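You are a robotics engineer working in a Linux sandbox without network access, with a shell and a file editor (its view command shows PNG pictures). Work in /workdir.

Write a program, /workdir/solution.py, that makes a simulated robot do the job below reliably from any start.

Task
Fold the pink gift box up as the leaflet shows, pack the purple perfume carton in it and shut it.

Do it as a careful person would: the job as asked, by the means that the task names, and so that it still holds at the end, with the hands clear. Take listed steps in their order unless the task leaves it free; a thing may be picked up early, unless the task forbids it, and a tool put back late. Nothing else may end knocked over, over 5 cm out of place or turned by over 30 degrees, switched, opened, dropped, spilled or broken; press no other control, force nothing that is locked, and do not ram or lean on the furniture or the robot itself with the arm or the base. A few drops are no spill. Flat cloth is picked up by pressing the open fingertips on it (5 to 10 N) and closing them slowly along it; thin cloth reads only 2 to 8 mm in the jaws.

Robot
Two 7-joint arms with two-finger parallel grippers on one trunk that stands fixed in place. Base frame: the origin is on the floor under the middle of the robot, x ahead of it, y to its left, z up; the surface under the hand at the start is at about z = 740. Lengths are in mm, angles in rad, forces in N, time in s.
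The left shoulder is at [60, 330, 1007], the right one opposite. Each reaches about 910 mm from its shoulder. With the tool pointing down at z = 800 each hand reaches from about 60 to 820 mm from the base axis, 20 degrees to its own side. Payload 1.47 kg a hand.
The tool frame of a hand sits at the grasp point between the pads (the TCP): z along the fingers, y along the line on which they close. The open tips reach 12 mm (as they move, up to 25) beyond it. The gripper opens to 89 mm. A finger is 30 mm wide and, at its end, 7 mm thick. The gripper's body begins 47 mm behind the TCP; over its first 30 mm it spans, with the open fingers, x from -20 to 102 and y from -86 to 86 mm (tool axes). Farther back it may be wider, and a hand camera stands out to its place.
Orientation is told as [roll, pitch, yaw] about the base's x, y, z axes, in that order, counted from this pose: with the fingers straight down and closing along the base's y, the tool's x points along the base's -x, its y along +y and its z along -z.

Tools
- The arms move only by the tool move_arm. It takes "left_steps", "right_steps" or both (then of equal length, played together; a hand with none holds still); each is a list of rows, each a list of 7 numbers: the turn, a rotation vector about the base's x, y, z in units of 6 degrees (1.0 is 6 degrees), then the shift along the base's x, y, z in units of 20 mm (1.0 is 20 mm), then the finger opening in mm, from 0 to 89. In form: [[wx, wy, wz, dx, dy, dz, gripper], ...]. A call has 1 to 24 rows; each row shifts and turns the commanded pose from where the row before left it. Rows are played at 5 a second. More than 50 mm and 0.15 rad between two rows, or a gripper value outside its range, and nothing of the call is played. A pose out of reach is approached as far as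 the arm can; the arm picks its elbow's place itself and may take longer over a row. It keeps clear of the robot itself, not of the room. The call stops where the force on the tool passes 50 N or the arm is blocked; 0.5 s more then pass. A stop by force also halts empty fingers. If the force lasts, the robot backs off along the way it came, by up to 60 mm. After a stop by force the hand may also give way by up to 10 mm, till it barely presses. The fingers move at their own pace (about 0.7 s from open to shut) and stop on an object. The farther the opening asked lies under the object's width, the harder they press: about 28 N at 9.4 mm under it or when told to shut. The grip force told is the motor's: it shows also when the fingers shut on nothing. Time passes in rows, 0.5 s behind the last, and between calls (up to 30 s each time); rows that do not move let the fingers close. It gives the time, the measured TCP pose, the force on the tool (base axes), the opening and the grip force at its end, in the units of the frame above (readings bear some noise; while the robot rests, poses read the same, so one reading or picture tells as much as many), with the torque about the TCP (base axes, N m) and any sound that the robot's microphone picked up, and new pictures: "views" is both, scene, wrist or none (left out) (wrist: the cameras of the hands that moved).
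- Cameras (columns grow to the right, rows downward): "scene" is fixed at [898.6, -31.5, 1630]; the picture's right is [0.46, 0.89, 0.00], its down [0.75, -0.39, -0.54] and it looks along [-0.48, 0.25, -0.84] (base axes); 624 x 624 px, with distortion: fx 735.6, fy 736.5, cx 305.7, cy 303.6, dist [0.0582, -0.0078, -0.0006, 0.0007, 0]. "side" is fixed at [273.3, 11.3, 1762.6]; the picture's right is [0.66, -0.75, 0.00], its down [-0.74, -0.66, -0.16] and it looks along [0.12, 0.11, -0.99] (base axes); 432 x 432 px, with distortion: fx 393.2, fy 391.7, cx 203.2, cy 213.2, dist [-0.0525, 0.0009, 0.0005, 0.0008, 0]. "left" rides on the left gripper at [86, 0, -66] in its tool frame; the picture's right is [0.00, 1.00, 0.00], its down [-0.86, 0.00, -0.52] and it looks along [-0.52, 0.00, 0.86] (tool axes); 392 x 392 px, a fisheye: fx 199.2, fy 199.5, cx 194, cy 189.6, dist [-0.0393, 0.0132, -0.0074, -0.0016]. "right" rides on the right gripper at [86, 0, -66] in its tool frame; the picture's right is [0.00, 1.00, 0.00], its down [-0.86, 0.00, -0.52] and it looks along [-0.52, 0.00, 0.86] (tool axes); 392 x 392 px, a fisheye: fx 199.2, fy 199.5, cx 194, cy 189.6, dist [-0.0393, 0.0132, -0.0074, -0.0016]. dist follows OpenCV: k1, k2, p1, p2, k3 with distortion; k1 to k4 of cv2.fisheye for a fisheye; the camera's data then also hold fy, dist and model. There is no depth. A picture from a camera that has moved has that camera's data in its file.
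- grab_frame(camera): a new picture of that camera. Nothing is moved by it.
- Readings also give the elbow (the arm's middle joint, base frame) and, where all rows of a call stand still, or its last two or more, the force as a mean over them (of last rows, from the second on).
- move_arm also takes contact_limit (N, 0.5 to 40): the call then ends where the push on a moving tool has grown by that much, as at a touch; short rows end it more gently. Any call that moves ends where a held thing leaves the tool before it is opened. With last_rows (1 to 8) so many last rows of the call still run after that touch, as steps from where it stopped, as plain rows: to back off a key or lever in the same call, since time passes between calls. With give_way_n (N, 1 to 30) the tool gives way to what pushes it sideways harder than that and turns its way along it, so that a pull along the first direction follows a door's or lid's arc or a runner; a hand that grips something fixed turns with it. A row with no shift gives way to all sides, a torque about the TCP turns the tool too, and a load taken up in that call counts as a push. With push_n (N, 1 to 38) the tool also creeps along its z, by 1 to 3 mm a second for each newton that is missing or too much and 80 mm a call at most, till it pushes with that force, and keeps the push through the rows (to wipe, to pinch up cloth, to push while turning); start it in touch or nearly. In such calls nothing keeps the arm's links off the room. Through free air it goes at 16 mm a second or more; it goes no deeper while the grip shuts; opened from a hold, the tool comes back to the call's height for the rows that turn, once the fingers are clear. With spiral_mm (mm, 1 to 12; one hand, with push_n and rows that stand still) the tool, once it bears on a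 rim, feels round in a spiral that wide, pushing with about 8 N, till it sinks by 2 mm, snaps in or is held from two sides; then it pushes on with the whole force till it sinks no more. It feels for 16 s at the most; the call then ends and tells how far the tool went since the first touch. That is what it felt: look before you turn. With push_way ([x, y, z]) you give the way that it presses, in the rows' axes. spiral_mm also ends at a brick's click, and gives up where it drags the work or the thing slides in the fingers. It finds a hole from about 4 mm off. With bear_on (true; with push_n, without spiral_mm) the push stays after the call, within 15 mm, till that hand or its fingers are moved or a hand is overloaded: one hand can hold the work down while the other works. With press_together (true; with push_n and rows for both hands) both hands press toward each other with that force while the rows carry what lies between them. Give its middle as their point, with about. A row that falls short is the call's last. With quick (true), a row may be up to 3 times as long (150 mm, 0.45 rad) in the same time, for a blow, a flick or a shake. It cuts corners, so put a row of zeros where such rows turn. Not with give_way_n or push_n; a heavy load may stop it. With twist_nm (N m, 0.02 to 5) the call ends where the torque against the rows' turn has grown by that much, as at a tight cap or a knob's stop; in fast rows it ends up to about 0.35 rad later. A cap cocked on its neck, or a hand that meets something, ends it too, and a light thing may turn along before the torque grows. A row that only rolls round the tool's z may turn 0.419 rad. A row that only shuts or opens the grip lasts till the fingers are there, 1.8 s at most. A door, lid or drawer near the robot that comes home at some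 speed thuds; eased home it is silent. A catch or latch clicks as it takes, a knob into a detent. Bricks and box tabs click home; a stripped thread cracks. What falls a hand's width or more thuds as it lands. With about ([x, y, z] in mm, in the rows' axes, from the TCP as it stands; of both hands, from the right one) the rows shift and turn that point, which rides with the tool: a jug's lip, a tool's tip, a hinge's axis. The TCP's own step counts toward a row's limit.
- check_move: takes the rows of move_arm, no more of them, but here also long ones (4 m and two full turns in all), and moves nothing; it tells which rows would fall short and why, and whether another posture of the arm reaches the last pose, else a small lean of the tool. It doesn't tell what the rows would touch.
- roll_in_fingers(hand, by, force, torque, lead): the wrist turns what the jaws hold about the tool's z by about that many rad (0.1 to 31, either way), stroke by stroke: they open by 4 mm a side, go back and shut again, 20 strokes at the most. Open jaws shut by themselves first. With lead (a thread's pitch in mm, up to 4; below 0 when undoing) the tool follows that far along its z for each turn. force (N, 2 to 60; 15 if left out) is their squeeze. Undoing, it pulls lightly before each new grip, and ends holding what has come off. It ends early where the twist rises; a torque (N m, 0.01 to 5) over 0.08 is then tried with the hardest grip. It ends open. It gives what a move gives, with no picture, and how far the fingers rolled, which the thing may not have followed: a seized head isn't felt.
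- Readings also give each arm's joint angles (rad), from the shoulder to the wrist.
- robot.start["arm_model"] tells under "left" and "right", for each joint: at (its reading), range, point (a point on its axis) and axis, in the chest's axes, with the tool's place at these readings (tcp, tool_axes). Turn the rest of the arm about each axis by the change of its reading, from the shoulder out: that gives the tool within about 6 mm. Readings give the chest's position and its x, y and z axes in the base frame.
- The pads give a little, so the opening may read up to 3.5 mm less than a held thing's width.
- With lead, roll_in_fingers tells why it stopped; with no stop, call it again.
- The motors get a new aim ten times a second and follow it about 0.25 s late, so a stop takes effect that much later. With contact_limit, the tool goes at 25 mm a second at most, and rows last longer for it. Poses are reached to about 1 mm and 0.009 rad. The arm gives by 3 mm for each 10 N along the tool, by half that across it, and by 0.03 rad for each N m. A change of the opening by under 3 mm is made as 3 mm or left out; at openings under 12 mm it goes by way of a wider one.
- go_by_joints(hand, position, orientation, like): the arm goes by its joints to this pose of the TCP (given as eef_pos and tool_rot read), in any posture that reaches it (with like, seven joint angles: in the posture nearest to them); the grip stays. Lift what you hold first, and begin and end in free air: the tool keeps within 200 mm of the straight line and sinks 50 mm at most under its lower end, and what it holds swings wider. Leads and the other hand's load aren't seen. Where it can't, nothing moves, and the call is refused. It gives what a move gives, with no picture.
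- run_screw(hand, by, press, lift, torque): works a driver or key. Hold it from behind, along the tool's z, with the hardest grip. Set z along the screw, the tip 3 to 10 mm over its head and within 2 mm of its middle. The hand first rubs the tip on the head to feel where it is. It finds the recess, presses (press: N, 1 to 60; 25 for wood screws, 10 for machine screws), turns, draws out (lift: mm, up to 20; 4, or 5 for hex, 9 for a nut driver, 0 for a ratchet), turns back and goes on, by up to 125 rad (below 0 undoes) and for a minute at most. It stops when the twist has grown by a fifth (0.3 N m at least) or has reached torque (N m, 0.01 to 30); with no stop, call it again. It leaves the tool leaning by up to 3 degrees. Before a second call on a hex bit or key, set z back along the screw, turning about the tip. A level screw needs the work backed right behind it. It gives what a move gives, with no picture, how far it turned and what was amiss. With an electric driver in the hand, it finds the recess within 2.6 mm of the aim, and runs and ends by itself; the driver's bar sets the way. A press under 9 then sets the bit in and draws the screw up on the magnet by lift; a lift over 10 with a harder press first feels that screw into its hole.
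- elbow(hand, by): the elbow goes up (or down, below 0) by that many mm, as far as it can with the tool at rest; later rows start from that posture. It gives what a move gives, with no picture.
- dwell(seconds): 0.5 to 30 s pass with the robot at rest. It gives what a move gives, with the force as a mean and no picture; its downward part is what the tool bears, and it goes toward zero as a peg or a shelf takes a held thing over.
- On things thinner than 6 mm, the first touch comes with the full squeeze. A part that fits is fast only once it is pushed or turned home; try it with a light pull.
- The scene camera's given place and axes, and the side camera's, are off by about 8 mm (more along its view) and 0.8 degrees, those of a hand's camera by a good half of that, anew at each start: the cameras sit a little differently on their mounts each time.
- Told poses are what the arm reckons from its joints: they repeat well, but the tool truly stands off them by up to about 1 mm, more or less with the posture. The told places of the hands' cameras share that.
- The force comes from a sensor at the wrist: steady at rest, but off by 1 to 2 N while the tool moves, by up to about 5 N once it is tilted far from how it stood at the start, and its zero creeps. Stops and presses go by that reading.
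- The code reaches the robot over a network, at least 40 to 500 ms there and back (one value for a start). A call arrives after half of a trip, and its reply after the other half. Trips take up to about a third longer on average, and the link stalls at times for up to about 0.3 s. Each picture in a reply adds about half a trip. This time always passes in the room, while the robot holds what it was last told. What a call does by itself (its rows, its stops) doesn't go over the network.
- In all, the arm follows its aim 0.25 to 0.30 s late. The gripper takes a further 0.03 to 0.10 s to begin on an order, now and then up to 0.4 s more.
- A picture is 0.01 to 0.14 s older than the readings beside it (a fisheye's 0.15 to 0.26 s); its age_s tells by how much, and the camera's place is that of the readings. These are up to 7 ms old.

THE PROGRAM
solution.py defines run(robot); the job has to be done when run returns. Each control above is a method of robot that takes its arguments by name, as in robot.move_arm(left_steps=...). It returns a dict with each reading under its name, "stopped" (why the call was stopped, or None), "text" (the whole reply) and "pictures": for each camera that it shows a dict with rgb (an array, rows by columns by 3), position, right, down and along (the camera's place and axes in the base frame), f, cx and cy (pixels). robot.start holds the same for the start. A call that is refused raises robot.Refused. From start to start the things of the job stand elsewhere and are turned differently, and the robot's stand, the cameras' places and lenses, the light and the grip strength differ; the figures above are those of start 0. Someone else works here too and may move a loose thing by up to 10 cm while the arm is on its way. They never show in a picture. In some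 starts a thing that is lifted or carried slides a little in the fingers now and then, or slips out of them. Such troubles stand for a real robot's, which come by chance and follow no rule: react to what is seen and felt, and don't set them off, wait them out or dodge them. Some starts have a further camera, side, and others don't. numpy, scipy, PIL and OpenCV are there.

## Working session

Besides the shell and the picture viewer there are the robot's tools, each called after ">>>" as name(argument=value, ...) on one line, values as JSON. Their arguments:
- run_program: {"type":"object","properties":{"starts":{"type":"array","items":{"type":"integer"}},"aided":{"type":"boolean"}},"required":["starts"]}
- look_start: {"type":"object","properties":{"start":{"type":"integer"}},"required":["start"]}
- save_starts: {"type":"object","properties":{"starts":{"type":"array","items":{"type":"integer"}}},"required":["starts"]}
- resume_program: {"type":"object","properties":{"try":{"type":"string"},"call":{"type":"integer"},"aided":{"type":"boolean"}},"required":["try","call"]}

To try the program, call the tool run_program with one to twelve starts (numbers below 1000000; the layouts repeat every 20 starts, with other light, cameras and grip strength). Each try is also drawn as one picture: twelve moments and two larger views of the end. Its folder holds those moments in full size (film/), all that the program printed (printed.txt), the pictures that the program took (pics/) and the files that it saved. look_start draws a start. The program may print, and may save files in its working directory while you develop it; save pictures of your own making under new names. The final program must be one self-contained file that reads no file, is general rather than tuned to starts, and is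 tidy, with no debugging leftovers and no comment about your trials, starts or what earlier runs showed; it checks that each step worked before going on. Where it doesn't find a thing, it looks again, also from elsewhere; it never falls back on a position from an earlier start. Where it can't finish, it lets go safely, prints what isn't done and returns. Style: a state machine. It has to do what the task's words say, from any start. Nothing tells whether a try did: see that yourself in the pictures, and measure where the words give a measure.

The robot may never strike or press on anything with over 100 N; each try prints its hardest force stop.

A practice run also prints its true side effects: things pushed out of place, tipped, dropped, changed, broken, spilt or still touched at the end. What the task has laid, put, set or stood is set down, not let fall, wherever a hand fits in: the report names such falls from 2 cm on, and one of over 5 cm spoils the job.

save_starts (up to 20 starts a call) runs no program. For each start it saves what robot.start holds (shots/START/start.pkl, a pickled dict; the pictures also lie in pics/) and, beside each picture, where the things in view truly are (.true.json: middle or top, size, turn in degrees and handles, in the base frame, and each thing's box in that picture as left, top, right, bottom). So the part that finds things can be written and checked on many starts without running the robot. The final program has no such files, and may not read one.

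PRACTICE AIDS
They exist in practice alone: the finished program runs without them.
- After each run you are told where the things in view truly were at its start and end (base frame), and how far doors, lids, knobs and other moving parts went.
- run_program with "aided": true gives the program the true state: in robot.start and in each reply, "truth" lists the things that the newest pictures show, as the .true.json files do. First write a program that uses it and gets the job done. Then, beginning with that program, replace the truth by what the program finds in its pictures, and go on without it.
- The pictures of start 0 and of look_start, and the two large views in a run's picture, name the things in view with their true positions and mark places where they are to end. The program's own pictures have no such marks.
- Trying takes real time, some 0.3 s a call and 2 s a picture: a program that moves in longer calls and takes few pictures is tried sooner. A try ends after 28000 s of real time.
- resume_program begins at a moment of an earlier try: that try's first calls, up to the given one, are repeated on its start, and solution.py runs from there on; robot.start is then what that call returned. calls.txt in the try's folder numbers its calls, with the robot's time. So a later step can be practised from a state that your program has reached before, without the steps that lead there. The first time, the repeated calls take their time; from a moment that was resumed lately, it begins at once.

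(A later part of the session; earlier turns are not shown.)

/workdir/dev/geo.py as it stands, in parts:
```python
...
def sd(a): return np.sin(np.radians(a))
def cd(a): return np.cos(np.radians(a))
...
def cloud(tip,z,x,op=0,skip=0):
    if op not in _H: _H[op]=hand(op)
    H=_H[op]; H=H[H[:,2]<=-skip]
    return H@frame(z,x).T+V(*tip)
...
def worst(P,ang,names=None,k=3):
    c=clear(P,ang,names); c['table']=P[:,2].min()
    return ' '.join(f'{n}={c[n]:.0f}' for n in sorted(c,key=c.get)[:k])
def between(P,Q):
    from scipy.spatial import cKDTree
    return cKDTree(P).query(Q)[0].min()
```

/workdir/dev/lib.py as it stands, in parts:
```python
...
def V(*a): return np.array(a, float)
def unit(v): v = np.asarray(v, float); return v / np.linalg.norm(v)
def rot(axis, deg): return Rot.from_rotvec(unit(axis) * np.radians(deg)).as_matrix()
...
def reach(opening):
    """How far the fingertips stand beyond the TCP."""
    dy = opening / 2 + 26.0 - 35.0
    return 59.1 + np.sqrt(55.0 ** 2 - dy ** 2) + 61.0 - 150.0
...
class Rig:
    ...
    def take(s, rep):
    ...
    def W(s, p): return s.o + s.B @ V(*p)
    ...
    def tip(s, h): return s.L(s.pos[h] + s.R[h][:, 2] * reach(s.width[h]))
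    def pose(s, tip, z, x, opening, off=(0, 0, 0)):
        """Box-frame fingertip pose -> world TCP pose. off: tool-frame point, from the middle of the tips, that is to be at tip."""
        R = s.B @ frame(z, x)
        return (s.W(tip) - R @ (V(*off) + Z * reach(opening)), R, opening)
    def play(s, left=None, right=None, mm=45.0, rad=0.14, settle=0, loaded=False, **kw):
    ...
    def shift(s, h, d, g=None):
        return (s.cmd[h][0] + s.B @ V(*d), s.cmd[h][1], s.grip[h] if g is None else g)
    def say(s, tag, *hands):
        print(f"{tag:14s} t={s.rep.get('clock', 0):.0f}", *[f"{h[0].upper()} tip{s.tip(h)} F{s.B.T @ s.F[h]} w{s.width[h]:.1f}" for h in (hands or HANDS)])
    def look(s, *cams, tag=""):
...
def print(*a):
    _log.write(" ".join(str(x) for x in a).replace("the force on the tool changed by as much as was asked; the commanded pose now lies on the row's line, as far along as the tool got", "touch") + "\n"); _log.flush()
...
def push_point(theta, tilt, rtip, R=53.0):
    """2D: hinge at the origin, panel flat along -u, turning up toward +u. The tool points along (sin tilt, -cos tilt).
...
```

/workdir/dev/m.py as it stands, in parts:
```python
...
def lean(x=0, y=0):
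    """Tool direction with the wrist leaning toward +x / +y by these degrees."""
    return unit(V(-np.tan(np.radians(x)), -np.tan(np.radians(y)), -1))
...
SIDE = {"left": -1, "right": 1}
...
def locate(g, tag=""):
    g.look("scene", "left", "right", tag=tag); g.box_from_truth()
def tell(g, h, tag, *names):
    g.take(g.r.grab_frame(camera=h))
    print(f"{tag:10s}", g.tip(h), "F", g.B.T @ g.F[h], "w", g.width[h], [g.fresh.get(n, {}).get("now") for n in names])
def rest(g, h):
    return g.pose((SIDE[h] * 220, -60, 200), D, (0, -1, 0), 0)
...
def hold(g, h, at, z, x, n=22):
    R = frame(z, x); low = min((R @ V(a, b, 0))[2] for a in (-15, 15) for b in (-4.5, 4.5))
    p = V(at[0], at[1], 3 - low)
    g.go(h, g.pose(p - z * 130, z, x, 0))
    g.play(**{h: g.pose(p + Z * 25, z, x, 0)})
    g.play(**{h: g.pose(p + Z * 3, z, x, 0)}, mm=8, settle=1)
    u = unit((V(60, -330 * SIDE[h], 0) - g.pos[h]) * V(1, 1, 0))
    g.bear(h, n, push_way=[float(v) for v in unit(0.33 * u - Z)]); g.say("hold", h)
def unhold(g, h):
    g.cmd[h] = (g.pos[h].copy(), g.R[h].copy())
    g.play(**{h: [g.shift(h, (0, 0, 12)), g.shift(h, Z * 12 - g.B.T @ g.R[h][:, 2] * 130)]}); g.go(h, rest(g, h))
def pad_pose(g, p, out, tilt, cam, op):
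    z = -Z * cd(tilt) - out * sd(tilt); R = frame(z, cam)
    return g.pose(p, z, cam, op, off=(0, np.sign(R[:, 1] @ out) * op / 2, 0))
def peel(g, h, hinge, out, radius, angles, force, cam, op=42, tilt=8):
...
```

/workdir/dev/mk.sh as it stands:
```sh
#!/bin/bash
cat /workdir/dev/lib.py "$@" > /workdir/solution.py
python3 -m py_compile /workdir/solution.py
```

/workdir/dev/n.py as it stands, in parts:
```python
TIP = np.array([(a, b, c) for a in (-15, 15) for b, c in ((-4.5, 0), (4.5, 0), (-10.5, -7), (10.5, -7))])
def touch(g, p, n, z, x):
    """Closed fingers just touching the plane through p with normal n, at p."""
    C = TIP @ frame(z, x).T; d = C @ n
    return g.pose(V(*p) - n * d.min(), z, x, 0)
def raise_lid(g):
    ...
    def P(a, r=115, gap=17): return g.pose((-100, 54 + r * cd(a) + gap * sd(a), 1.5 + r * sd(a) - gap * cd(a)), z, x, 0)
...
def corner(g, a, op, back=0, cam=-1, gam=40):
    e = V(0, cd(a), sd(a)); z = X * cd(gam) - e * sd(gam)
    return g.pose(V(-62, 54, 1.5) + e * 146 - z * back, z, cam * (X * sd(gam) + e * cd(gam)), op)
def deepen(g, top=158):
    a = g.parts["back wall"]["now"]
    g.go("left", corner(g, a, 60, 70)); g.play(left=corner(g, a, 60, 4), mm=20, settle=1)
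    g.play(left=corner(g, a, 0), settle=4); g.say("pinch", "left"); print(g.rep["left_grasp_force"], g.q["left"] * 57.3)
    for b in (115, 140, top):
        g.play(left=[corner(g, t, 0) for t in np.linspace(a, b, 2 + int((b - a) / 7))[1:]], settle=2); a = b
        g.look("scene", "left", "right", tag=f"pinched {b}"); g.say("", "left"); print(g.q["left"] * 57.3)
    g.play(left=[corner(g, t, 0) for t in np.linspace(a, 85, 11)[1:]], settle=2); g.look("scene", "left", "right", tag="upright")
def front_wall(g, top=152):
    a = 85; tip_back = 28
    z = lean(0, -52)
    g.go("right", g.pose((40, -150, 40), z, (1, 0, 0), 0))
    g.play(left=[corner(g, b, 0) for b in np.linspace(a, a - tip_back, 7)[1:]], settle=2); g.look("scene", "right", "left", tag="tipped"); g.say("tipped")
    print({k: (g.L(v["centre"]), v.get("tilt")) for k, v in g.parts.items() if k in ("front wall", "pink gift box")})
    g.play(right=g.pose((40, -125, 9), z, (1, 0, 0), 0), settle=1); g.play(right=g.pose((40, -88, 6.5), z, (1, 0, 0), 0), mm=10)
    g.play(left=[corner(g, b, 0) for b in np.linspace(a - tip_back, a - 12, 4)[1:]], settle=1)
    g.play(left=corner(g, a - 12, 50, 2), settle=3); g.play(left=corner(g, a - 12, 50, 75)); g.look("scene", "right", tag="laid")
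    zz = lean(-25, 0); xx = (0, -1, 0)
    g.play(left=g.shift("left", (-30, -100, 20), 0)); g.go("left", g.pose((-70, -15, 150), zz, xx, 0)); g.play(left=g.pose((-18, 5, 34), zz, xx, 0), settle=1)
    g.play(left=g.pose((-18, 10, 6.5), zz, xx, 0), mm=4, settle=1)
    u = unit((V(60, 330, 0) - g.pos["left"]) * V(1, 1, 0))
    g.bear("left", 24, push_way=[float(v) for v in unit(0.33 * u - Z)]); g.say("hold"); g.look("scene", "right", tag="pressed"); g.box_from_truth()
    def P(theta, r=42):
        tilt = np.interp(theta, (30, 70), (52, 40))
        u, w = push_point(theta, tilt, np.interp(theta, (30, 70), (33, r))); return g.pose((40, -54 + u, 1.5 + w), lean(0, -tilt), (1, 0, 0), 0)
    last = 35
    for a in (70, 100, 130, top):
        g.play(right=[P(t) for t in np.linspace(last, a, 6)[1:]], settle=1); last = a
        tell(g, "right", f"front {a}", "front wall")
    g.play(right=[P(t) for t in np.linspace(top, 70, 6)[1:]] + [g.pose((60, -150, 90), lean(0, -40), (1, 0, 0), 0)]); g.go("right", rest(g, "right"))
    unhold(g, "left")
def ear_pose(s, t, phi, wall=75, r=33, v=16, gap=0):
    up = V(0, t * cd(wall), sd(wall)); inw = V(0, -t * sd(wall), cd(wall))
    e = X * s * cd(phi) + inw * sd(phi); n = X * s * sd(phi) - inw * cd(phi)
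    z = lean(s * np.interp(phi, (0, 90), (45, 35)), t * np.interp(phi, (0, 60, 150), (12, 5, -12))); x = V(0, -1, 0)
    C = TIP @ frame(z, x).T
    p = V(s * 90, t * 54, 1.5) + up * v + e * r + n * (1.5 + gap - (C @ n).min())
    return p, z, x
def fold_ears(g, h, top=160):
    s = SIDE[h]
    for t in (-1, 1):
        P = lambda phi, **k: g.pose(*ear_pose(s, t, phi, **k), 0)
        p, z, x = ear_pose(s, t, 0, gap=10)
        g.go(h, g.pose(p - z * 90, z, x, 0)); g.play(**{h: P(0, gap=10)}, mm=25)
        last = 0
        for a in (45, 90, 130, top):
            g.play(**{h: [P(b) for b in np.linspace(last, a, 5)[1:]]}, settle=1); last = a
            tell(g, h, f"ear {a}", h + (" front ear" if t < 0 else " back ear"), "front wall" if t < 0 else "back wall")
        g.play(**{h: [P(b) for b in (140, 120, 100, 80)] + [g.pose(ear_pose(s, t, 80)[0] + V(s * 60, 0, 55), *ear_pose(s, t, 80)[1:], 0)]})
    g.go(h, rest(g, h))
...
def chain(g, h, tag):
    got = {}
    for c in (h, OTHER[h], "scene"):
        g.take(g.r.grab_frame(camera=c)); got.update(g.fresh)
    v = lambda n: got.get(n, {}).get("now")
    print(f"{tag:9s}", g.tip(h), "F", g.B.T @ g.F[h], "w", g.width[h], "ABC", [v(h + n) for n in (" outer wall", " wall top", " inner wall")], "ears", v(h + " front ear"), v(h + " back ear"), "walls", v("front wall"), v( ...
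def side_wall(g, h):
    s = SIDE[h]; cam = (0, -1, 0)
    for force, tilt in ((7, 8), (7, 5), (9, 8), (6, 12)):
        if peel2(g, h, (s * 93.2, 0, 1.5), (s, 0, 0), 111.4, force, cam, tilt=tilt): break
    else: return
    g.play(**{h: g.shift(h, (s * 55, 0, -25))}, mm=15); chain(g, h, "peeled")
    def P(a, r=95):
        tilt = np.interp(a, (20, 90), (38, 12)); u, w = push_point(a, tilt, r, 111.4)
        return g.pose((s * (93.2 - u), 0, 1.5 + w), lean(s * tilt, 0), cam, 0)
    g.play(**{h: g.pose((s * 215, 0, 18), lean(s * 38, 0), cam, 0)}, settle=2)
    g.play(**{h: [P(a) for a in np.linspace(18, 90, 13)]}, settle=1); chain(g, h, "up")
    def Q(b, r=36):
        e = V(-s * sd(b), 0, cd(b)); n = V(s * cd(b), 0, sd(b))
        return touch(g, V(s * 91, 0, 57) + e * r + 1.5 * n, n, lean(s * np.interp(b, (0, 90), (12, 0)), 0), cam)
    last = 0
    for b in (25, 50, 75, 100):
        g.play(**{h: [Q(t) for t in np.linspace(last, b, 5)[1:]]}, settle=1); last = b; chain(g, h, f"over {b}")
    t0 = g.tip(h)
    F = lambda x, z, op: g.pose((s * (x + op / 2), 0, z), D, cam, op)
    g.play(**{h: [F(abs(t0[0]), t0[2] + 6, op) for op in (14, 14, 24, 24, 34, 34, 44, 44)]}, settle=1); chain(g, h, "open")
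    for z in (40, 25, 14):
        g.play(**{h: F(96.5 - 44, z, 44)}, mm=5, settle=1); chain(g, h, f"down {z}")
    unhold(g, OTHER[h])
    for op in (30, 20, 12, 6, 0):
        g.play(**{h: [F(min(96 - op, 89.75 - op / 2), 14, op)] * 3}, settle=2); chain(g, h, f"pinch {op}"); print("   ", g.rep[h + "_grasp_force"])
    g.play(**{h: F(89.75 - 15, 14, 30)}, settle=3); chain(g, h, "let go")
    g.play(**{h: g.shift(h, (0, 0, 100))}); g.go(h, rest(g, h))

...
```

```bash
cd /workdir; dev/lg
```

```text
/workdir/runs/032_start3/
  >  LBE=78 LFE=74 LLW=5 RBE=80 RFE=79 box (array([462.,  49.,   1.]), -85.0, 0)
hold           t=374 R tip[42.7 -4.4  7.9] F[ 2.  -4.3 25.2] w0.0
  >  BW=68 FW=66 LBE=78 LFE=74 lid=6 RBE=80 RFE=79 box (array([0., 0., 1.]), -85.0, 0)
p0 [-210.7    0.3    0.8] [ 0.6 -0.6  2.9] [0.3 0.5 0.3]
p1 [-204.7    0.7    0.7] [-7.  -0.5  4.4]
peel 3 [-204.     0.6    5.2] [-182.6    0.6    8.1] F [-7.   0.8  0.4] w 43.2 ABC [0.1, 2.3, 2.3] ears 74.0 77.9 walls 66.0 68.4 [0. 0. 1.]
peel 8 [-202.6    0.4   15.1] [-181.2    0.3   18. ] F [-5.8  0.9  1. ] w 43.2 ABC [1.2, 6.5, 6.3] ears 74.0 77.9 walls 66.0 68.4 [0. 0. 1.]
peel 16 [-197.7    0.5   30.2] [-176.3    0.4   33.1] F [-5.5  0.4  1.6] w 43.2 ABC [4.2, 12.0, 11.6] ears 74.0 77.9 walls 66.0 68.4 [0. 0. 1.]
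peel 28 [-186.9    0.5   50.9] [-165.7    0.5   53.8] F [-3.3 -0.3  1.2] w 42.8 ABC [11.1, 18.5, 15.1] ears 74.0 77.9 walls 66.0 68.4 [0. 0. 1.]
peel 45 [-155.     0.1   71.1] [-134.2    0.1   74.1] F [0.1 0.5 0.2] w 42.0 ABC [0.1, 2.8, -0.2] ears 74.0 77.9 walls 66.0 68.4 [0. 0. 1.]
p0 [-212.2   -0.1    0.3] [-0.2 -1.5  3.5] [0.2 0.3 0.4]
p1 [-204.6    1.     0.4] [-7.8 -0.1  4.3]
peel 3 [-203.7    0.8    5.6] [-182.2    0.9    7.2] F [-6.8  1.2  0.7] w 43.2 ABC [-0.0, 5.7, 2.2] ears 74.0 77.9 walls 66.0 68.4 [0.1 1.  1. ]
peel 8 [-201.8    0.8   15.6] [-180.3    0.8   17.2] F [-6.4  1.   1.3] w 43.2 ABC [-0.0, 11.3, 7.3] ears 74.0 77.9 walls 66.0 68.4 [0.1 1.  1. ]
peel 16 [-196.5    0.8   30.5] [-175.2    0.8   32.3] F [-4.5  1.3  1.5] w 42.8 ABC [2.7, 17.5, 12.7] ears 74.0 77.9 walls 66.0 68.4 [0.1 1.  1. ]
peel 28 [-185.5    0.6   50.7] [-164.2    0.6   52.5] F [-3.4 -0.4  1.7] w 42.8 ABC [11.0, 23.0, 15.8] ears 74.0 77.9 walls 66.0 68.4 [0.1 1.  1. ]
peel 45 [-159.6    0.6   74.7] [-138.5    0.6   76.5] F [-1.  -0.4  0.3] w 42.4 ABC [23.2, 36.9, 15.9] ears 74.0 77.9 walls 66.0 68.4 [0.1 1.  1. ]
p0 [-211.7    0.4    0.9] [-0.5 -0.8  5.9] [0.5 0.6 0.3]
p1 [-200.7    0.6    0.6] [-10.1  -1.    5.3]
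peel 3 [-199.4    0.4    5.7] [-177.8    0.5    8.6] F [-7.   0.2  2.3] w 43.6 ABC [-0.0, 15.8, 4.7] ears 74.0 77.9 walls 66.0 68.4 [0.1 1.  1. ]
peel 8 [-195.3    0.5   14.5] [-174.1    0.5   17.4] F [-3.7  1.3  1.7] w 42.8 ABC [0.0, 22.8, 8.2] ears 74.0 77.9 walls 66.0 68.4 [0.1 1.  1. ]
peel 16 [-185.1    0.4   29.2] [-164.1    0.3   32.2] F [-1.6  0.   0.6] w 42.4 ABC [10.1, 25.8, 9.7] ears 74.0 77.9 walls 66.0 68.4 [0.1 1.  1. ]
p0 [-212.4   -0.2    1.4] [-0.3 -1.6  5.7] [-0.1  0.5  0.4]
p1 [-201.8    1.3    1.3] [-3.4 -0.1  6.4]
peel 3 [-195.4   -0.3    5.8] [-174.4   -0.3   10.2] F [-3.2 -0.2  0.9] w 42.8 ABC [3.4, 15.8, 4.4] ears 74.0 77.9 walls 66.0 68.4 [0.1 1.  1. ]
peel 8 [-190.7    0.    14.9] [-170.    -0.    19.3] F [-2.6  0.1  0.7] w 42.4 ABC [6.2, 20.2, 6.7] ears 74.0 77.9 walls 66.0 68.4 [0.1 1.  1. ]
peel 16 [-182.6   -0.3   29.6] [-161.9   -0.3   34. ] F [-1.3  0.3  0.5] w 42.4 ABC [13.4, 22.9, 8.0] ears 74.0 77.9 walls 66.0 68.4 [0.1 1.  1. ]
  > side BW=68 FW=66 LBE=78 LFE=74 LIW=5 LOW=8 LWT=15 lid=6 RBE=80 RFE=79 box (array([0.1, 1. , 1. ]), -85.0, 0)
```

```bash
cd /workdir; tail -1 runs/032_start3/calls.txt; python3 - <<'EOF'
p='/workdir/dev/n.py'; s=open(p).read()
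s=s.replace('''    g.play(**{h: g.shift(h, (s * 55, 0, -25))}, mm=15); chain(g, h, "peeled")
''','''    g.play(**{h: g.shift(h, (s * 55, 0, -25))}, mm=15); chain(g, h, "peeled")
def roll_in(g, h):
    s = SIDE[h]; cam = (0, -1, 0)
''').replace('''    g.play(**{h: [P(a) for a in np.linspace(18, 90, 13)]}, settle=1); chain(g, h, "up")''','''    g.play(**{h: [P(a) for a in np.linspace(10, 50, 8)]}, settle=1); chain(g, h, "half")
    g.play(**{h: [P(a) for a in np.linspace(50, 90, 7)[1:]]}, settle=1); chain(g, h, "up")''').replace('''mm=5, settle=1); chain(g, h, f"down {z}")''','''mm=5, settle=1, loaded=True); chain(g, h, f"down {z}")''').replace('''* 3}, settle=2); chain(g, h, f"pinch {op}")''','''* 3}, settle=2, loaded=True); chain(g, h, f"pinch {op}")''')
open(p,'w').write(s)
EOF
cat > dev/r2.py <<'EOF'
def run(robot):
    g = Rig(robot); locate(g); g.play(left=g.shift("left", (-25, 0, 0)))
    roll_in(g, "left"); locate(g, "side")
EOF
dev/mk.sh dev/m.py dev/n.py dev/r2.py
```

```text
311 459.4 s grab_frame
```

>>> resume_program(try="032_start3", call=308, aided=true)

```text
start 3: the program ran to its end; ended at 543 s after 82 calls; force stops 1, the hardest at 80 N; side effects: gift box left inner is still touched; gift box does not stay where it was left; picture: runs/033_start3/film.png
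truly, at the start (base frame, mm): pink gift box middle [475.0, 142.0, 741.0], turned -97.0 degrees; purple perfume carton middle [557.0, -112.0, 758.0], turned 21.0 degrees; pink gift box inside top [479.0, 142.0, 743.0], turned -97.0 degrees; pink gift box right inner wall middle [452.0, -36.0, 741.0], turned to 0.0 degrees (shut 90.0, open 0.0); pink gift box right wall top middle [456.0, -7.0, 741.0], turned to 0.0 degrees (shut 90.0, open 0.0); pink gift box right back ear middle [539.0, 19.0, 741.0], turned to 0.0 degrees (shut 90.0, open 0.0); pink gift box right outer wall middle [460.0, 23.0, 741.0], turned to -0.0 degrees (shut 90.0, open 0.0); pink gift box right lid wing middle [622.0, 21.0, 741.0], turned to 0.0 degrees (shut 90.0, open 0.0); pink gift box right front ear middle [382.0, 40.0, 741.0], turned to -0.0 degrees (shut 90.0, open 0.0); pink gift box left front ear middle [411.0, 265.0, 741.0], turned to -0.0 degrees (shut 90.0, open 0.0); pink gift box front wall middle [396.0, 152.0, 741.0], turned to 0.0 degrees (shut 90.0, open 0.0); pink gift box left outer wall middle [491.0, 261.0, 741.0], turned to -0.0 degrees (shut 90.0, open 0.0); pink gift box back wall middle [555.0, 132.0, 741.0], turned to -0.0 degrees (shut 90.0, open 0.0); pink gift box left wall top middle [494.0, 291.0, 741.0], turned to 0.0 degrees (shut 90.0, open 0.0); pink gift box left inner wall middle [498.0, 320.0, 741.0], turned to 0.0 degrees (shut 90.0, open 0.0); pink gift box lid middle [633.0, 122.0, 741.0], turned to -0.0 degrees (shut 90.0, open 0.0)
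truly, at the end (base frame, mm): pink gift box middle [395.0, 198.0, 844.0], turned -85.0 degrees; purple perfume carton middle [466.0, -264.0, 758.0], turned 0.0 degrees; pink gift box inside top [399.0, 198.0, 845.0], turned -85.0 degrees; pink gift box left inner wall middle [387.0, 269.0, 970.0], turned to 18.8 degrees (shut 90.0, open 0.0); pink gift box left wall top middle [386.0, 287.0, 947.0], turned to 33.7 degrees (shut 90.0, open 0.0); pink gift box left outer wall middle [386.0, 283.0, 918.0], turned to 47.5 degrees (shut 90.0, open 0.0); pink gift box left back ear middle [429.0, 267.0, 920.0], turned to 77.9 degrees (shut 90.0, open 0.0); pink gift box left front ear middle [345.0, 260.0, 921.0], turned to 73.1 degrees (shut 90.0, open 0.0); pink gift box left lid wing middle [474.0, 239.0, 984.0], turned to 4.7 degrees (shut 90.0, open 0.0); pink gift box back wall middle [458.0, 191.0, 866.0], turned to 69.8 degrees (shut 90.0, open 0.0); pink gift box front wall middle [331.0, 180.0, 864.0], turned to 66.9 degrees (shut 90.0, open 0.0); pink gift box lid middle [483.0, 154.0, 931.0], turned to 5.9 degrees (shut 90.0, open 0.0); pink gift box tuck flap middle [504.0, 118.0, 993.0], turned to 0.1 degrees (shut 90.0, open 0.0); pink gift box right back ear middle [444.0, 105.0, 822.0], turned to 79.4 degrees (shut 90.0, open 0.0); pink gift box right front ear middle [361.0, 97.0, 822.0], turned to 79.0 degrees (shut 90.0, open 0.0); pink gift box right lid wing middle [492.0, 67.0, 879.0], turned to 0.1 degrees (shut 90.0, open 0.0)
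truly, parts that move: pink gift box right inner wall turns from 90 (shut) to 0 (open) degrees: 0 at the start, 0 to 0 on the way, -0 at the end; pink gift box right wall top turns from 90 (shut) to 0 (open) degrees: 0 at the start, 0 to 0 on the way, 0 at the end; pink gift box right back ear turns from 90 (shut) to 0 (open) degrees: 0 at the start, 0 to 79.7 on the way, 79.4 at the end; pink gift box right outer wall turns from 90 (shut) to 0 (open) degrees: -0 at the start, -0 to 1 on the way, 0.6 at the end; pink gift box right lid wing turns from 90 (shut) to 0 (open) degrees: 0 at the start, 0 to 0.1 on the way, 0.1 at the end; pink gift box right front ear turns from 90 (shut) to 0 (open) degrees: -0 at the start, -0 to 79.3 on the way, 79 at the end; pink gift box left front ear turns from 90 (shut) to 0 (open) degrees: -0 at the start, -0 to 109.1 on the way, 73.1 at the end; pink gift box front wall turns from 90 (shut) to 0 (open) degrees: 0 at the start, 0 to 67 on the way, 66.9 at the end
```

```bash
cd /workdir; dev/lg
```

```text
/workdir/runs/033_start3/
  >  BW=68 FW=66 LBE=78 LFE=74 LIW=5 LOW=8 LWT=15 lid=6 RBE=80 RFE=79 box (array([463.,  49.,   1.]), -85.0, 0)
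   STOPPED: stopped in row 2 (left hand): the force on the tool passed its limit at 80 N (the readings are from after the 
half      [-203.7    0.     3.4] F [-1.2  0.7  3.1] w 0.0 ABC [7.6, 15.4, 4.6] ears 74.0 77.9 walls 66.0 68.4 [0. 0. 1.]
up        [-103.5    0.9   95.7] F [-0.9  0.6 -0.1] w 0.0 ABC [73.8, 26.2, 9.4] ears 81.7 82.3 walls 66.0 68.4 [0. 0. 2.]
over 25   [-81.3  -0.5  92.4] F [-0.6  1.   0.5] w 0.0 ABC [85.3, 27.5, 10.5] ears 87.3 87.4 walls 66.0 68.4 [ 1.  -0.1  1. ]
over 50   [-66.2  -0.4  84.1] F [-0.9  0.4  1.5] w 0.0 ABC [92.1, 33.0, 13.2] ears 97.6 97.4 walls 66.0 68.4 [ 1.  -0.1  1. ]
over 75   [-56.3   0.2  68.9] F [-0.2  0.3  2.9] w 0.0 ABC [93.4, 52.2, 18.6] ears 105.2 105.1 walls 66.0 68.6 [ 1.  -0.1  1. ]
over 100  [-54.4   0.2  54.9] F [ 1.2 -0.4  5.9] w 0.0 ABC [93.2, 55.1, 42.1] ears 106.1 106.2 walls 65.9 68.7 [ 1.  -0.1  1. ]
open      [-77.6  -0.1  59.3] F [0.  0.  3.2] w 43.6 ABC [51.0, 62.3, 44.5] ears 74.0 78.0 walls 65.1 68.7 [ 1.  -0.1  1. ]
down 40   [-73.3   0.6  42.9] F [0.8 1.6 6.8] w 46.0 ABC [69.7, 66.0, 40.9] ears 109.1 110.9 walls 65.2 69.9 [ 1.  -0.1  1. ]
down 25   [-72.8   0.9  28.9] F [2.6 0.6 8.7] w 48.0 ABC [68.2, 63.5, 44.5] ears 107.6 109.0 walls 65.2 69.9 [ 1.  -0.1  1. ]
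down 14   [-73.8   0.8  16.6] F [0.7 2.5 5.8] w 47.5 ABC [67.3, 63.4, 44.7] ears 106.0 107.0 walls 65.1 69.7 [ 1.  -0.1  1. ]
   STOPPED: stopped in row 4 (left hand): the held thing left the tool; the commanded pose is now the measured one
   OFF left 4.2 0.005
pinch 30  [-81.4   0.3  19.1] F [-0.9 -1.5  7.9] w 41.5 ABC [56.9, 68.1, 40.0] ears 83.2 81.3 walls 65.0 69.8 [ 1.  -0.1  1. ]
    14.1
   OFF left 4.4 0.007
pinch 20  [-86.6   0.5  19.5] F [-0.9 -1.3  7.6] w 41.2 ABC [52.2, 68.8, 39.9] ears 74.4 78.0 walls 65.8 69.9 [ 1.  -0.1  1. ]
    10.8
   OFF left 4.6 0.007
pinch 12  [-90.2   0.4  19.7] F [-0.9  0.3  7.1] w 40.8 ABC [49.1, 69.2, 39.9] ears 68.4 78.0 walls 66.9 69.9 [ 1.  -0.1  1. ]
    10.3
   OFF left 4.8 0.006
pinch 6   [-90.3   0.4  19.6] F [-1.1  0.3  7.2] w 40.8 ABC [48.9, 69.3, 39.9] ears 68.4 78.0 walls 66.9 69.9 [ 1.  -0.1  1. ]
    10.0
   OFF left 5.2 0.006
pinch 0   [-90.3   0.4  19.6] F [-1.1  0.4  7.2] w 40.8 ABC [48.8, 69.4, 39.9] ears 68.5 78.0 walls 66.9 69.9 [ 1.  -0.1  1. ]
    9.6
   OFF left 5.1 0.005
let go    [-90.3   0.1  19.7] F [-1.2 -1.4  7.4] w 38.4 ABC [45.4, 70.8, 40.1] ears 69.2 77.9 walls 67.0 69.9 [ 3.  -0.3  1. ]
  > side BW=70 FW=67 LBE=78 LFE=73 LIW=19 LLW=5 LOW=48 LWT=34 lid=6 RBE=79 RFE=79 box (array([-154.4,  -54.8,  104. ]), -85.0, 31)
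```

```bash
cd /workdir
python3 - <<'EOF'
p='/workdir/dev/lib.py'; s=open(p).read()
s=s.replace("def pose(s, tip, z, x, opening, off=(0, 0, 0)):","def pose(s, tip, z, x, opening, off=(0, 0, 0), floor=1.5):")
s=s.replace('''        return (s.W(tip) - R @ (V(*off) + Z * reach(opening)), R, opening)''','''        mid = s.W(tip) - R @ V(*off)
        low = min((mid + R @ V(a, b * (opening / 2 + w), c))[2] for a in (-15, 15) for b in (-1, 1) for w, c in ((4.5, 0), (10.5, -7), (41, -65))) - 740
        if floor is not None and low < floor: mid = mid + Z * (floor - low)
        return (mid - R[:, 2] * reach(opening), R, opening)''')
open(p,'w').write(s)
p='/workdir/dev/m.py'; s=open(p).read()
s=s.replace("off=(0, np.sign(R[:, 1] @ out) * op / 2, 0))","off=(0, np.sign(R[:, 1] @ out) * op / 2, 0), floor=-1.5)")
open(p,'w').write(s)
EOF
cat > dev/e12.py <<'EOF'
def run(robot):
    g = Rig(robot); locate(g); h = "right"
    hold(g, "left", (-30, 24), lean(-25, -3), (0, -1, 0), 20)
    def P(theta, r=44):
        u, w = push_point(theta, 35, r); return g.pose((30, -54 + u, 1.5 + w), lean(0, -35), (1, 0, 0), 0)
    g.go(h, g.pose((30, -130, 90), lean(0, -35), (1, 0, 0), 0)); g.play(right=P(55))
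    N = ("front wall", "right front ear")
    def back(a):
        g.play(right=[P(t) for t in np.linspace(a, 55, 9)[1:]], settle=2); tell(g, h, "rest", *N)
    g.play(right=[P(t) for t in np.linspace(55, 135, 12)[1:]], settle=1); tell(g, h, "135", *N)
    for i in range(2): g.take(robot.dwell(seconds=14)); tell(g, h, "dwell", *N)
    back(135)
    g.play(right=[P(t) for t in np.linspace(55, 135, 12)[1:]], settle=1); tell(g, h, "135", *N)
    for a in range(141, 196, 6):
        g.play(right=P(min(a, 175), 44) if a <= 175 else g.shift(h, (0, 0, -2.5)), mm=3, settle=2, loaded=True); tell(g, h, f"{a}", *N)
        if np.linalg.norm(g.F[h]) > 30: break
    back(165); g.take(robot.dwell(seconds=10)); tell(g, h, "later", *N)
    g.play(right=g.pose((60, -150, 90), lean(0, -35), (1, 0, 0), 0)); g.go(h, rest(g, h)); unhold(g, "left"); locate(g)
EOF
dev/mk.sh dev/m.py dev/n.py dev/e12.py
```

```text
(no output)
```

>>> resume_program(try="028_start3", call=137, aided=true)

```text
start 3: the program ran to its end; ended at 349 s after 56 calls; force stops 0; side effects: none; picture: runs/034_start3/film.png
truly, at the start (base frame, mm): pink gift box middle [475.0, 142.0, 741.0], turned -97.0 degrees; purple perfume carton middle [557.0, -112.0, 758.0], turned 21.0 degrees; pink gift box inside top [479.0, 142.0, 743.0], turned -97.0 degrees; pink gift box right inner wall middle [452.0, -36.0, 741.0], turned to 0.0 degrees (shut 90.0, open 0.0); pink gift box right wall top middle [456.0, -7.0, 741.0], turned to 0.0 degrees (shut 90.0, open 0.0); pink gift box right back ear middle [539.0, 19.0, 741.0], turned to 0.0 degrees (shut 90.0, open 0.0); pink gift box right outer wall middle [460.0, 23.0, 741.0], turned to -0.0 degrees (shut 90.0, open 0.0); pink gift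 box right lid wing middle [622.0, 21.0, 741.0], turned to 0.0 degrees (shut 90.0, open 0.0); pink gift box right front ear middle [382.0, 40.0, 741.0], turned to -0.0 degrees (shut 90.0, open 0.0); pink gift box left front ear middle [411.0, 265.0, 741.0], turned to -0.0 degrees (shut 90.0, open 0.0); pink gift box front wall middle [396.0, 152.0, 741.0], turned to 0.0 degrees (shut 90.0, open 0.0); pink gift box left outer wall middle [491.0, 261.0, 741.0], turned to -0.0 degrees (shut 90.0, open 0.0); pink gift box back wall middle [555.0, 132.0, 741.0], turned to -0.0 degrees (shut 90.0, open 0.0); pink gift box left wall top middle [494.0, 291.0, 741.0], turned to 0.0 degrees (shut 90.0, open 0.0); pink gift box left inner wall middle [498.0, 320.0, 741.0], turned to 0.0 degrees (shut 90.0, open 0.0); pink gift box lid middle [633.0, 122.0, 741.0], turned to -0.0 degrees (shut 90.0, open 0.0)
truly, at the end (base frame, mm): pink gift box middle [460.0, 56.0, 741.0], turned -88.0 degrees; purple perfume carton middle [466.0, -264.0, 758.0], turned 0.0 degrees; pink gift box inside top [464.0, 56.0, 743.0], turned -88.0 degrees; pink gift box left lid wing middle [532.0, 161.0, 845.0], turned to 4.7 degrees (shut 90.0, open 0.0); pink gift box right lid wing middle [543.0, -41.0, 845.0], turned to 0.1 degrees (shut 90.0, open 0.0); pink gift box right front ear middle [397.0, -53.0, 768.0], turned to -43.8 degrees (shut 90.0, open 0.0); pink gift box left front ear middle [388.0, 160.0, 768.0], turned to -43.8 degrees (shut 90.0, open 0.0); pink gift box right inner wall middle [468.0, -123.0, 742.0], turned to -0.0 degrees (shut 90.0, open 0.0); pink gift box left inner wall middle [453.0, 235.0, 742.0], turned to -0.0 degrees (shut 90.0, open 0.0); pink gift box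 left wall top middle [454.0, 206.0, 742.0], turned to 0.0 degrees (shut 90.0, open 0.0); pink gift box right wall top middle [467.0, -93.0, 742.0], turned to 0.0 degrees (shut 90.0, open 0.0); pink gift box left outer wall middle [455.0, 176.0, 742.0], turned to 0.0 degrees (shut 90.0, open 0.0); pink gift box right outer wall middle [465.0, -64.0, 742.0], turned to 0.1 degrees (shut 90.0, open 0.0); pink gift box left back ear middle [517.0, 172.0, 765.0], turned to -2.8 degrees (shut 90.0, open 0.0); pink gift box right back ear middle [527.0, -54.0, 765.0], turned to -2.8 degrees (shut 90.0, open 0.0); pink gift box tuck flap middle [551.0, 60.0, 918.0], turned to 0.1 degrees (shut 90.0, open 0.0)
truly, parts that move: pink gift box right inner wall turns from 90 (shut) to 0 (open) degrees: 0 at the start, 0 to 0 on the way, -0 at the end; pink gift box right wall top turns from 90 (shut) to 0 (open) degrees: 0 at the start, 0 to 0 on the way, 0 at the end; pink gift box right back ear turns from 90 (shut) to 0 (open) degrees: 0 at the start, -2.8 to 0 on the way, -2.8 at the end; pink gift box right outer wall turns from 90 (shut) to 0 (open) degrees: -0 at the start, -0 to 0.1 on the way, 0.1 at the end; pink gift box right lid wing turns from 90 (shut) to 0 (open) degrees: 0 at the start, 0 to 0.1 on the way, 0.1 at the end; pink gift box right front ear turns from 90 (shut) to 0 (open) degrees: -0 at the start, -78.9 to -0 on the way, -43.8 at the end; pink gift box left front ear turns from 90 (shut) to 0 (open) degrees: -0 at the start, -78.9 to -0 on the way, -43.8 at the end; pink gift box front wall turns from 90 (shut) to 0 (open) degrees: 0 at the start, 0 to 161.8 on the way, 96 at the end
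```

```bash
cd /workdir; dev/lg
```

```text
/workdir/runs/034_start3/
  >  LBE=-3 LFE=-8 LLW=5 RBE=-3 RFE=-8 box (array([462.,  55.,   1.]), -88.0, 0)
hold           t=254 L tip[-32.   23.5   3.7] F[ 0.2 -0.8 20.4] w0.0
135        [ 29.9 -23.9  35.2] F [ 1.8 -1.6  1.5] w 0.0 [133.8, -7.6]
dwell      [ 29.7 -24.1  35.2] F [ 1.2 -0.8  1.6] w 0.0 [133.6, -7.6]
dwell      [ 29.6 -24.1  35.2] F [ 0.9 -0.7  1.9] w 0.0 [133.6, -7.6]
rest       [ 30.2 -89.1  30.9] F [0.3 0.5 0. ] w 0.0 [75.4, -7.6]
135        [ 29.8 -24.2  34.2] F [ 0.1 -1.6  1.2] w 0.0 [134.4, -7.6]
141        [ 29.6 -22.   32. ] F [ 0.2 -2.6  3.4] w 0.0 [138.1, -9.4]
147        [ 29.8 -19.4  29. ] F [ 2.1 -4.8  5.8] w 0.0 [142.7, -18.6]
   OFF right 4.3 0.006
153        [ 30.  -17.8  27.1] F [ 3.7 -6.4  8.9] w 0.0 [146.0, -26.4]
   OFF right 5.3 0.006
159        [ 29.7 -16.3  24.4] F [ 4.6 -7.4 11.4] w 0.0 [149.9, -39.3]
165        [ 29.8 -13.5  19.6] F [ 2.5 -4.7  8. ] w 0.0 [158.0, -68.0]
   OFF right 6.3 0.009
171        [ 29.6 -12.8  17.9] F [ 4.5 -6.6 13.6] w 0.0 [160.0, -74.9]
   OFF right 8.1 0.011
177        [ 29.5 -12.5  17.4] F [ 6.1 -8.2 17.3] w 0.0 [160.7, -77.5]
   OFF right 10.2 0.014
183        [ 29.4 -12.3  17. ] F [ 7.  -7.9 21.3] w 0.0 [161.2, -78.9]
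   OFF right 12.2 0.018
189        [ 29.6 -12.   16.7] F [ 8.7 -9.3 26.7] w 0.0 [161.6, -78.9]
   OFF right 14.4 0.02
195        [ 29.7 -12.   16.4] F [ 10.6 -11.5  31.5] w 0.0 [161.8, -78.9]
rest       [ 29.2 -89.4  30.8] F [ 0.6 -0.1 -0.5] w 0.0 [96.1, -43.8]
later      [ 29.2 -89.4  30.8] F [ 0.4 -0.3 -0.4] w 0.0 [96.1, -43.8]
   OFF left 4.6 0.004
  >  LBE=-3 LFE=-44 LLW=5 RBE=-3 RFE=-44 box (array([-1.1, -2. ,  1. ]), -88.0, 0)
```

```bash
cd /workdir
python3 - <<'EOF'
p='/workdir/dev/n.py'; s=open(p).read()
a=s.index("def deepen"); b=s.index("def front_wall")
s=s[:a]+'''def press(g, h, way, n=18, rows=12):
    g.play(**{h: [g.shift(h, (0, 0, 0))] * rows}, push_n=n, push_way=[float(v) for v in unit(way)])
def own(g, h): return unit((V(60, -330 * SIDE[h], 0) - g.pos[h]) * V(1, 1, 0))
def deepen(g, to=(500, 140)):
    a = g.parts["back wall"]["now"]
    g.go("left", corner(g, a, 60, 70)); g.play(left=corner(g, a, 60, 4), mm=20, settle=1)
    g.play(left=corner(g, a, 0), settle=4); g.say("pinch", "left")
    g.play(left=[corner(g, t, 0) for t in np.linspace(a, 88, 6)[1:]])
    g.o = g.o + Z * 4; g.play(left=corner(g, 88, 0))
    g.o = V(*to, 744); g.B = rot(Z, -90); g.play(left=corner(g, 88, 0), mm=12, rad=0.06)
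    g.o = g.o - Z * 4; g.play(left=corner(g, 88, 0), settle=1); g.look("scene", "right", tag="moved")
    g.play(left=[corner(g, t, 0) for t in np.linspace(88, 140, 9)[1:]], settle=2, loaded=True); g.look("scene", "right", tag="140"); print(g.q["left"] * 57.3)
    z = lean(5, 12); x = (1, 0, 0)
    def Q(a, gap=0, r=44):
        n = V(0, sd(a), -cd(a)); return touch(g, V(30, 54 + r * cd(a), 1.5 + r * sd(a)) + (1.5 + gap) * n, n, z, x)
    g.go("right", g.pose((50, 50, 130), z, x, 0)); g.play(right=Q(137, 10)); g.play(right=[Q(137), Q(142), Q(146)], settle=1, loaded=True); g.look("scene", "right", tag="taken"); g.say("")
    g.play(left=corner(g, 149, 36, 2), settle=2)
    g.play(right=[Q(150), Q(154), Q(158)], settle=1, loaded=True); g.look("scene", "right", tag="158"); g.say("")
    press(g, "right", 0.2 * own(g, "right") - Z); g.look("scene", "right", tag="pressed"); g.say("")
    g.play(right=[Q(150), Q(143)], loaded=True); g.play(left=corner(g, 143, 0), settle=3); g.say("repinched")
    g.play(right=[Q(135, 10), g.pose((90, 60, 150), z, x, 0)]); g.play(right=g.pose((260, 0, 220), D, x, 0))
    g.play(left=[corner(g, t, 0) for t in np.linspace(143, 90, 9)[1:]], settle=2); g.look("scene", "left", "right", tag="upright")
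'''+s[b:]
s=s.replace("def front_wall(g, top=152):\n    a = 85; tip_back = 28","def front_wall(g, top=156):\n    a = 90; tip_back = 30")
s=s.replace("g.pose((-18, 5, 34), zz, xx, 0)","g.pose((-22, 5, 34), zz, xx, 0)").replace("g.pose((-18, 10, 6.5), zz, xx, 0)","g.pose((-22, 14, 6.5), zz, xx, 0)")
s=s.replace('''        tell(g, "right", f"front {a}", "front wall")
    g.play(right=[P(t) for t in np.linspace(top, 70, 6)''','''        tell(g, "right", f"front {a}", "front wall")
    press(g, "right", 0.2 * own(g, "right") - Z); tell(g, "right", f"pressed", "front wall", "right front ear")
    g.play(right=[P(t) for t in np.linspace(top, 70, 6)''').replace("g.play(right=[P(t) for t in np.linspace(last, a, 6)[1:]], settle=1); last = a\n        tell(g, \"right\", f\"front","g.play(right=[P(t) for t in np.linspace(last, a, 6)[1:]], settle=1, loaded=True); last = a\n        tell(g, \"right\", f\"front")
s=s.replace("wall=75, r=33","wall=88, r=33").replace("t * np.interp(phi, (0, 60, 150), (12, 5, -12))","t * np.interp(phi, (-60, 0, 60, 150), (14, 8, 3, -14))").replace("s * np.interp(phi, (0, 90), (45, 35))","s * np.interp(phi, (-60, -20, 30, 90), (25, 45, 45, 35))")
s=s.replace('''        p, z, x = ear_pose(s, t, 0, gap=10)
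        g.go(h, g.pose(p - z * 90, z, x, 0)); g.play(**{h: P(0, gap=10)}, mm=25)
        last = 0
        for a in (45, 90, 130, top):''','''        p, z, x = ear_pose(s, t, -55, gap=10)
        g.go(h, g.pose(p + V(s * 110, t * 10, 70), z, x, 0)); g.play(**{h: [g.pose(p + V(s * 10, t * 15, 50), z, x, 0), P(-55, gap=10)]}, mm=25)
        last = -55
        for a in (0, 45, 100, top):''')
open(p,'w').write(s)
EOF
cat > dev/r2.py <<'EOF'
def run(robot):
    g = Rig(robot); locate(g)
    raise_lid(g); locate(g, "back")
    if g.parts["back wall"]["now"] < 35: return
    deepen(g)
    front_wall(g); locate(g, "front")
EOF
cat > /tmp/s1.py <<'EOF'
exec(open('/workdir/dev/geo.py').read())
src=open('/workdir/dev/n.py').read(); exec(src[:src.index('def touch')]); exec(src[src.index('def ear_pose'):src.index('def fold_ears')])
for t in(-1,1):
  for phi,gap in((-55,10),(-40,0),(-20,0),(0,0),(20,0),(45,0),(70,0),(90,0),(130,0),(160,0)):
    A={'front':92,'back':92,'lid':5,'Rfrontear':85 if t>0 else max(phi,-44),'Rbackear':max(phi,-44) if t>0 else -44}
    P=cloud(*ear_pose(1,t,phi,gap=gap)); print(t,phi,ear_pose(1,t,phi,gap=gap)[0],worst(P,A,k=4))
e=V(0,cd(149),sd(149)); z=X*cd(40)-e*sd(40); L=cloud(V(-62,54,1.5)+e*146,z,-(X*sd(40)+e*cd(40)),36)
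print(worst(L,{'back':160,'Lbackear':-75},k=5)); R=cloud((30,14,22),lean(5,12),(1,0,0),skip=8); print(worst(R,{'back':160,'Rbackear':-75}),worst(cloud((30,24,36),lean(5,12),(1,0,0),skip=8),{'back':137}),between(L,R))
EOF
python3 /tmp/s1.py; dev/mk.sh dev/m.py dev/n.py dev/r2.py
```

```text
-1 -55 [ 83.9 -99.1  15.9] Rfrontear=9 table=11 front=29 RA=31
-1 -40 [101.8 -91.8  16.2] Rfrontear=-1 table=12 front=24 RA=24
-1 -20 [114.4 -84.   16.5] Rfrontear=-0 table=12 RA=17 front=26
-1 0 [123.  -71.1  16.9] Rfrontear=1 RA=12 table=13 RB=16
-1 20 [126.6 -58.8  17.3] Rfrontear=1 RA=11 table=13 RB=14
-1 45 [123.3 -41.2  18. ] Rfrontear=1 RA=11 table=14 RB=16
-1 70 [110.9 -27.1  18.4] Rfrontear=1 RA=12 table=15 front=19
-1 90 [ 96.4 -21.6  18.6] Rfrontear=-0 RA=13 base=14 front=15
-1 130 [ 78.6 -21.1  18.7] Rfrontear=-1 Rwing=3 base=11 lid=11
-1 160 [ 64.4 -28.4  18.4] Rfrontear=-1 Rwing=1 lid=6 front=9
1 -55 [83.9 99.1 15.9] Rwing=-1 Rbackear=9 table=11 lid=20
1 -40 [101.8  91.8  16.2] Rbackear=-1 Rwing=4 table=12 back=24
1 -20 [114.4  84.   16.5] Rbackear=-0 table=12 RA=17 Rwing=25
1 0 [123.   71.1  16.9] Rbackear=1 RA=12 table=13 Rwing=15
1 20 [126.6  58.8  17.3] Rbackear=1 RA=11 Rwing=13 table=13
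1 45 [123.3  41.2  18. ] Rbackear=1 Rwing=5 RA=11 table=14
1 70 [110.9  27.1  18.4] Rwing=-1 Rbackear=1 RA=12 table=15
1 90 [96.4 21.6 18.6] Rbackear=-0 Rwing=1 Rfrontear=8 RA=13
1 130 [78.6 21.1 18.7] Rbackear=-1 Rwing=-0 Rfrontear=5 base=11
1 160 [64.4 28.4 18.4] Rbackear=-1 Rwing=-1 lid=2 Rfrontear=8
lid=-1 Lwing=-1 tuck=0 LC=39 table=41
lid=12 back=12 Rbackear=24 lid=6 back=8 Rwing=35 81.54736298606637
```

>>> resume_program(try="023_start3", call=55, aided=true)

```text
start 3: the program ran to its end; ended at 269 s after 112 calls; force stops 0; side effects: none; picture: runs/035_start3/film.png
truly, at the start (base frame, mm): pink gift box middle [475.0, 142.0, 741.0], turned -97.0 degrees; purple perfume carton middle [557.0, -112.0, 758.0], turned 21.0 degrees; pink gift box inside top [479.0, 142.0, 743.0], turned -97.0 degrees; pink gift box right inner wall middle [452.0, -36.0, 741.0], turned to 0.0 degrees (shut 90.0, open 0.0); pink gift box right wall top middle [456.0, -7.0, 741.0], turned to 0.0 degrees (shut 90.0, open 0.0); pink gift box right back ear middle [539.0, 19.0, 741.0], turned to 0.0 degrees (shut 90.0, open 0.0); pink gift box right outer wall middle [460.0, 23.0, 741.0], turned to -0.0 degrees (shut 90.0, open 0.0); pink gift box right lid wing middle [622.0, 21.0, 741.0], turned to 0.0 degrees (shut 90.0, open 0.0); pink gift box right front ear middle [382.0, 40.0, 741.0], turned to -0.0 degrees (shut 90.0, open 0.0); pink gift box left front ear middle [411.0, 265.0, 741.0], turned to -0.0 degrees (shut 90.0, open 0.0); pink gift box front wall middle [396.0, 152.0, 741.0], turned to 0.0 degrees (shut 90.0, open 0.0); pink gift box left outer wall middle [491.0, 261.0, 741.0], turned to -0.0 degrees (shut 90.0, open 0.0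); pink gift box back wall middle [555.0, 132.0, 741.0], turned to -0.0 degrees (shut 90.0, open 0.0); pink gift box left wall top middle [494.0, 291.0, 741.0], turned to 0.0 degrees (shut 90.0, open 0.0); pink gift box left inner wall middle [498.0, 320.0, 741.0], turned to 0.0 degrees (shut 90.0, open 0.0); pink gift box lid middle [633.0, 122.0, 741.0], turned to -0.0 degrees (shut 90.0, open 0.0)
truly, at the end (base frame, mm): pink gift box middle [506.0, 138.0, 741.0], turned -88.0 degrees; purple perfume carton middle [466.0, -264.0, 758.0], turned 0.0 degrees; pink gift box inside top [510.0, 138.0, 743.0], turned -88.0 degrees; pink gift box left lid wing middle [569.0, 242.0, 847.0], turned to 6.1 degrees (shut 90.0, open 0.0); pink gift box right lid wing middle [580.0, 40.0, 847.0], turned to 0.1 degrees (shut 90.0, open 0.0); pink gift box left front ear middle [436.0, 247.0, 766.0], turned to -24.3 degrees (shut 90.0, open 0.0); pink gift box right front ear middle [445.0, 24.0, 766.0], turned to -24.3 degrees (shut 90.0, open 0.0); pink gift box left inner wall middle [498.0, 317.0, 742.0], turned to -0.0 degrees (shut 90.0, open 0.0); pink gift box right inner wall middle [514.0, -41.0, 742.0], turned to 0.0 degrees (shut 90.0, open 0.0); pink gift box left wall top middle [500.0, 288.0, 742.0], turned to -0.0 degrees (shut 90.0, open 0.0); pink gift box right wall top middle [512.0, -12.0, 742.0], turned to 0.1 degrees (shut 90.0, open 0.0); pink gift box left outer wall middle [501.0, 258.0, 742.0], turned to 0.0 degrees (shut 90.0, open 0.0); pink gift box right outer wall middle [511.0, 18.0, 742.0], turned to 0.0 degrees (shut 90.0, open 0.0); pink gift box left back ear middle [563.0, 254.0, 766.0], turned to -10.7 degrees (shut 90.0, open 0.0);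 pink gift box right back ear middle [573.0, 28.0, 766.0], turned to -10.7 degrees (shut 90.0, open 0.0); pink gift box tuck flap middle [586.0, 141.0, 920.0], turned to 0.2 degrees (shut 90.0, open 0.0)
truly, parts that move: pink gift box right inner wall turns from 90 (shut) to 0 (open) degrees: 0 at the start, 0 to 0 on the way, 0 at the end; pink gift box right wall top turns from 90 (shut) to 0 (open) degrees: 0 at the start, 0 to 0.1 on the way, 0.1 at the end; pink gift box right back ear turns from 90 (shut) to 0 (open) degrees: 0 at the start, -26.9 to 0.4 on the way, -10.7 at the end; pink gift box right outer wall turns from 90 (shut) to 0 (open) degrees: -0 at the start, -0 to 1 on the way, 0 at the end; pink gift box right lid wing turns from 90 (shut) to 0 (open) degrees: 0 at the start, 0 to 0.1 on the way, 0.1 at the end; pink gift box right front ear turns from 90 (shut) to 0 (open) degrees: -0 at the start, -54 to 0.4 on the way, -24.3 at the end; pink gift box left front ear turns from 90 (shut) to 0 (open) degrees: -0 at the start, -54 to 0.6 on the way, -24.3 at the end; pink gift box front wall turns from 90 (shut) to 0 (open) degrees: 0 at the start, 0 to 153.6 on the way, 85.1 at the end
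```

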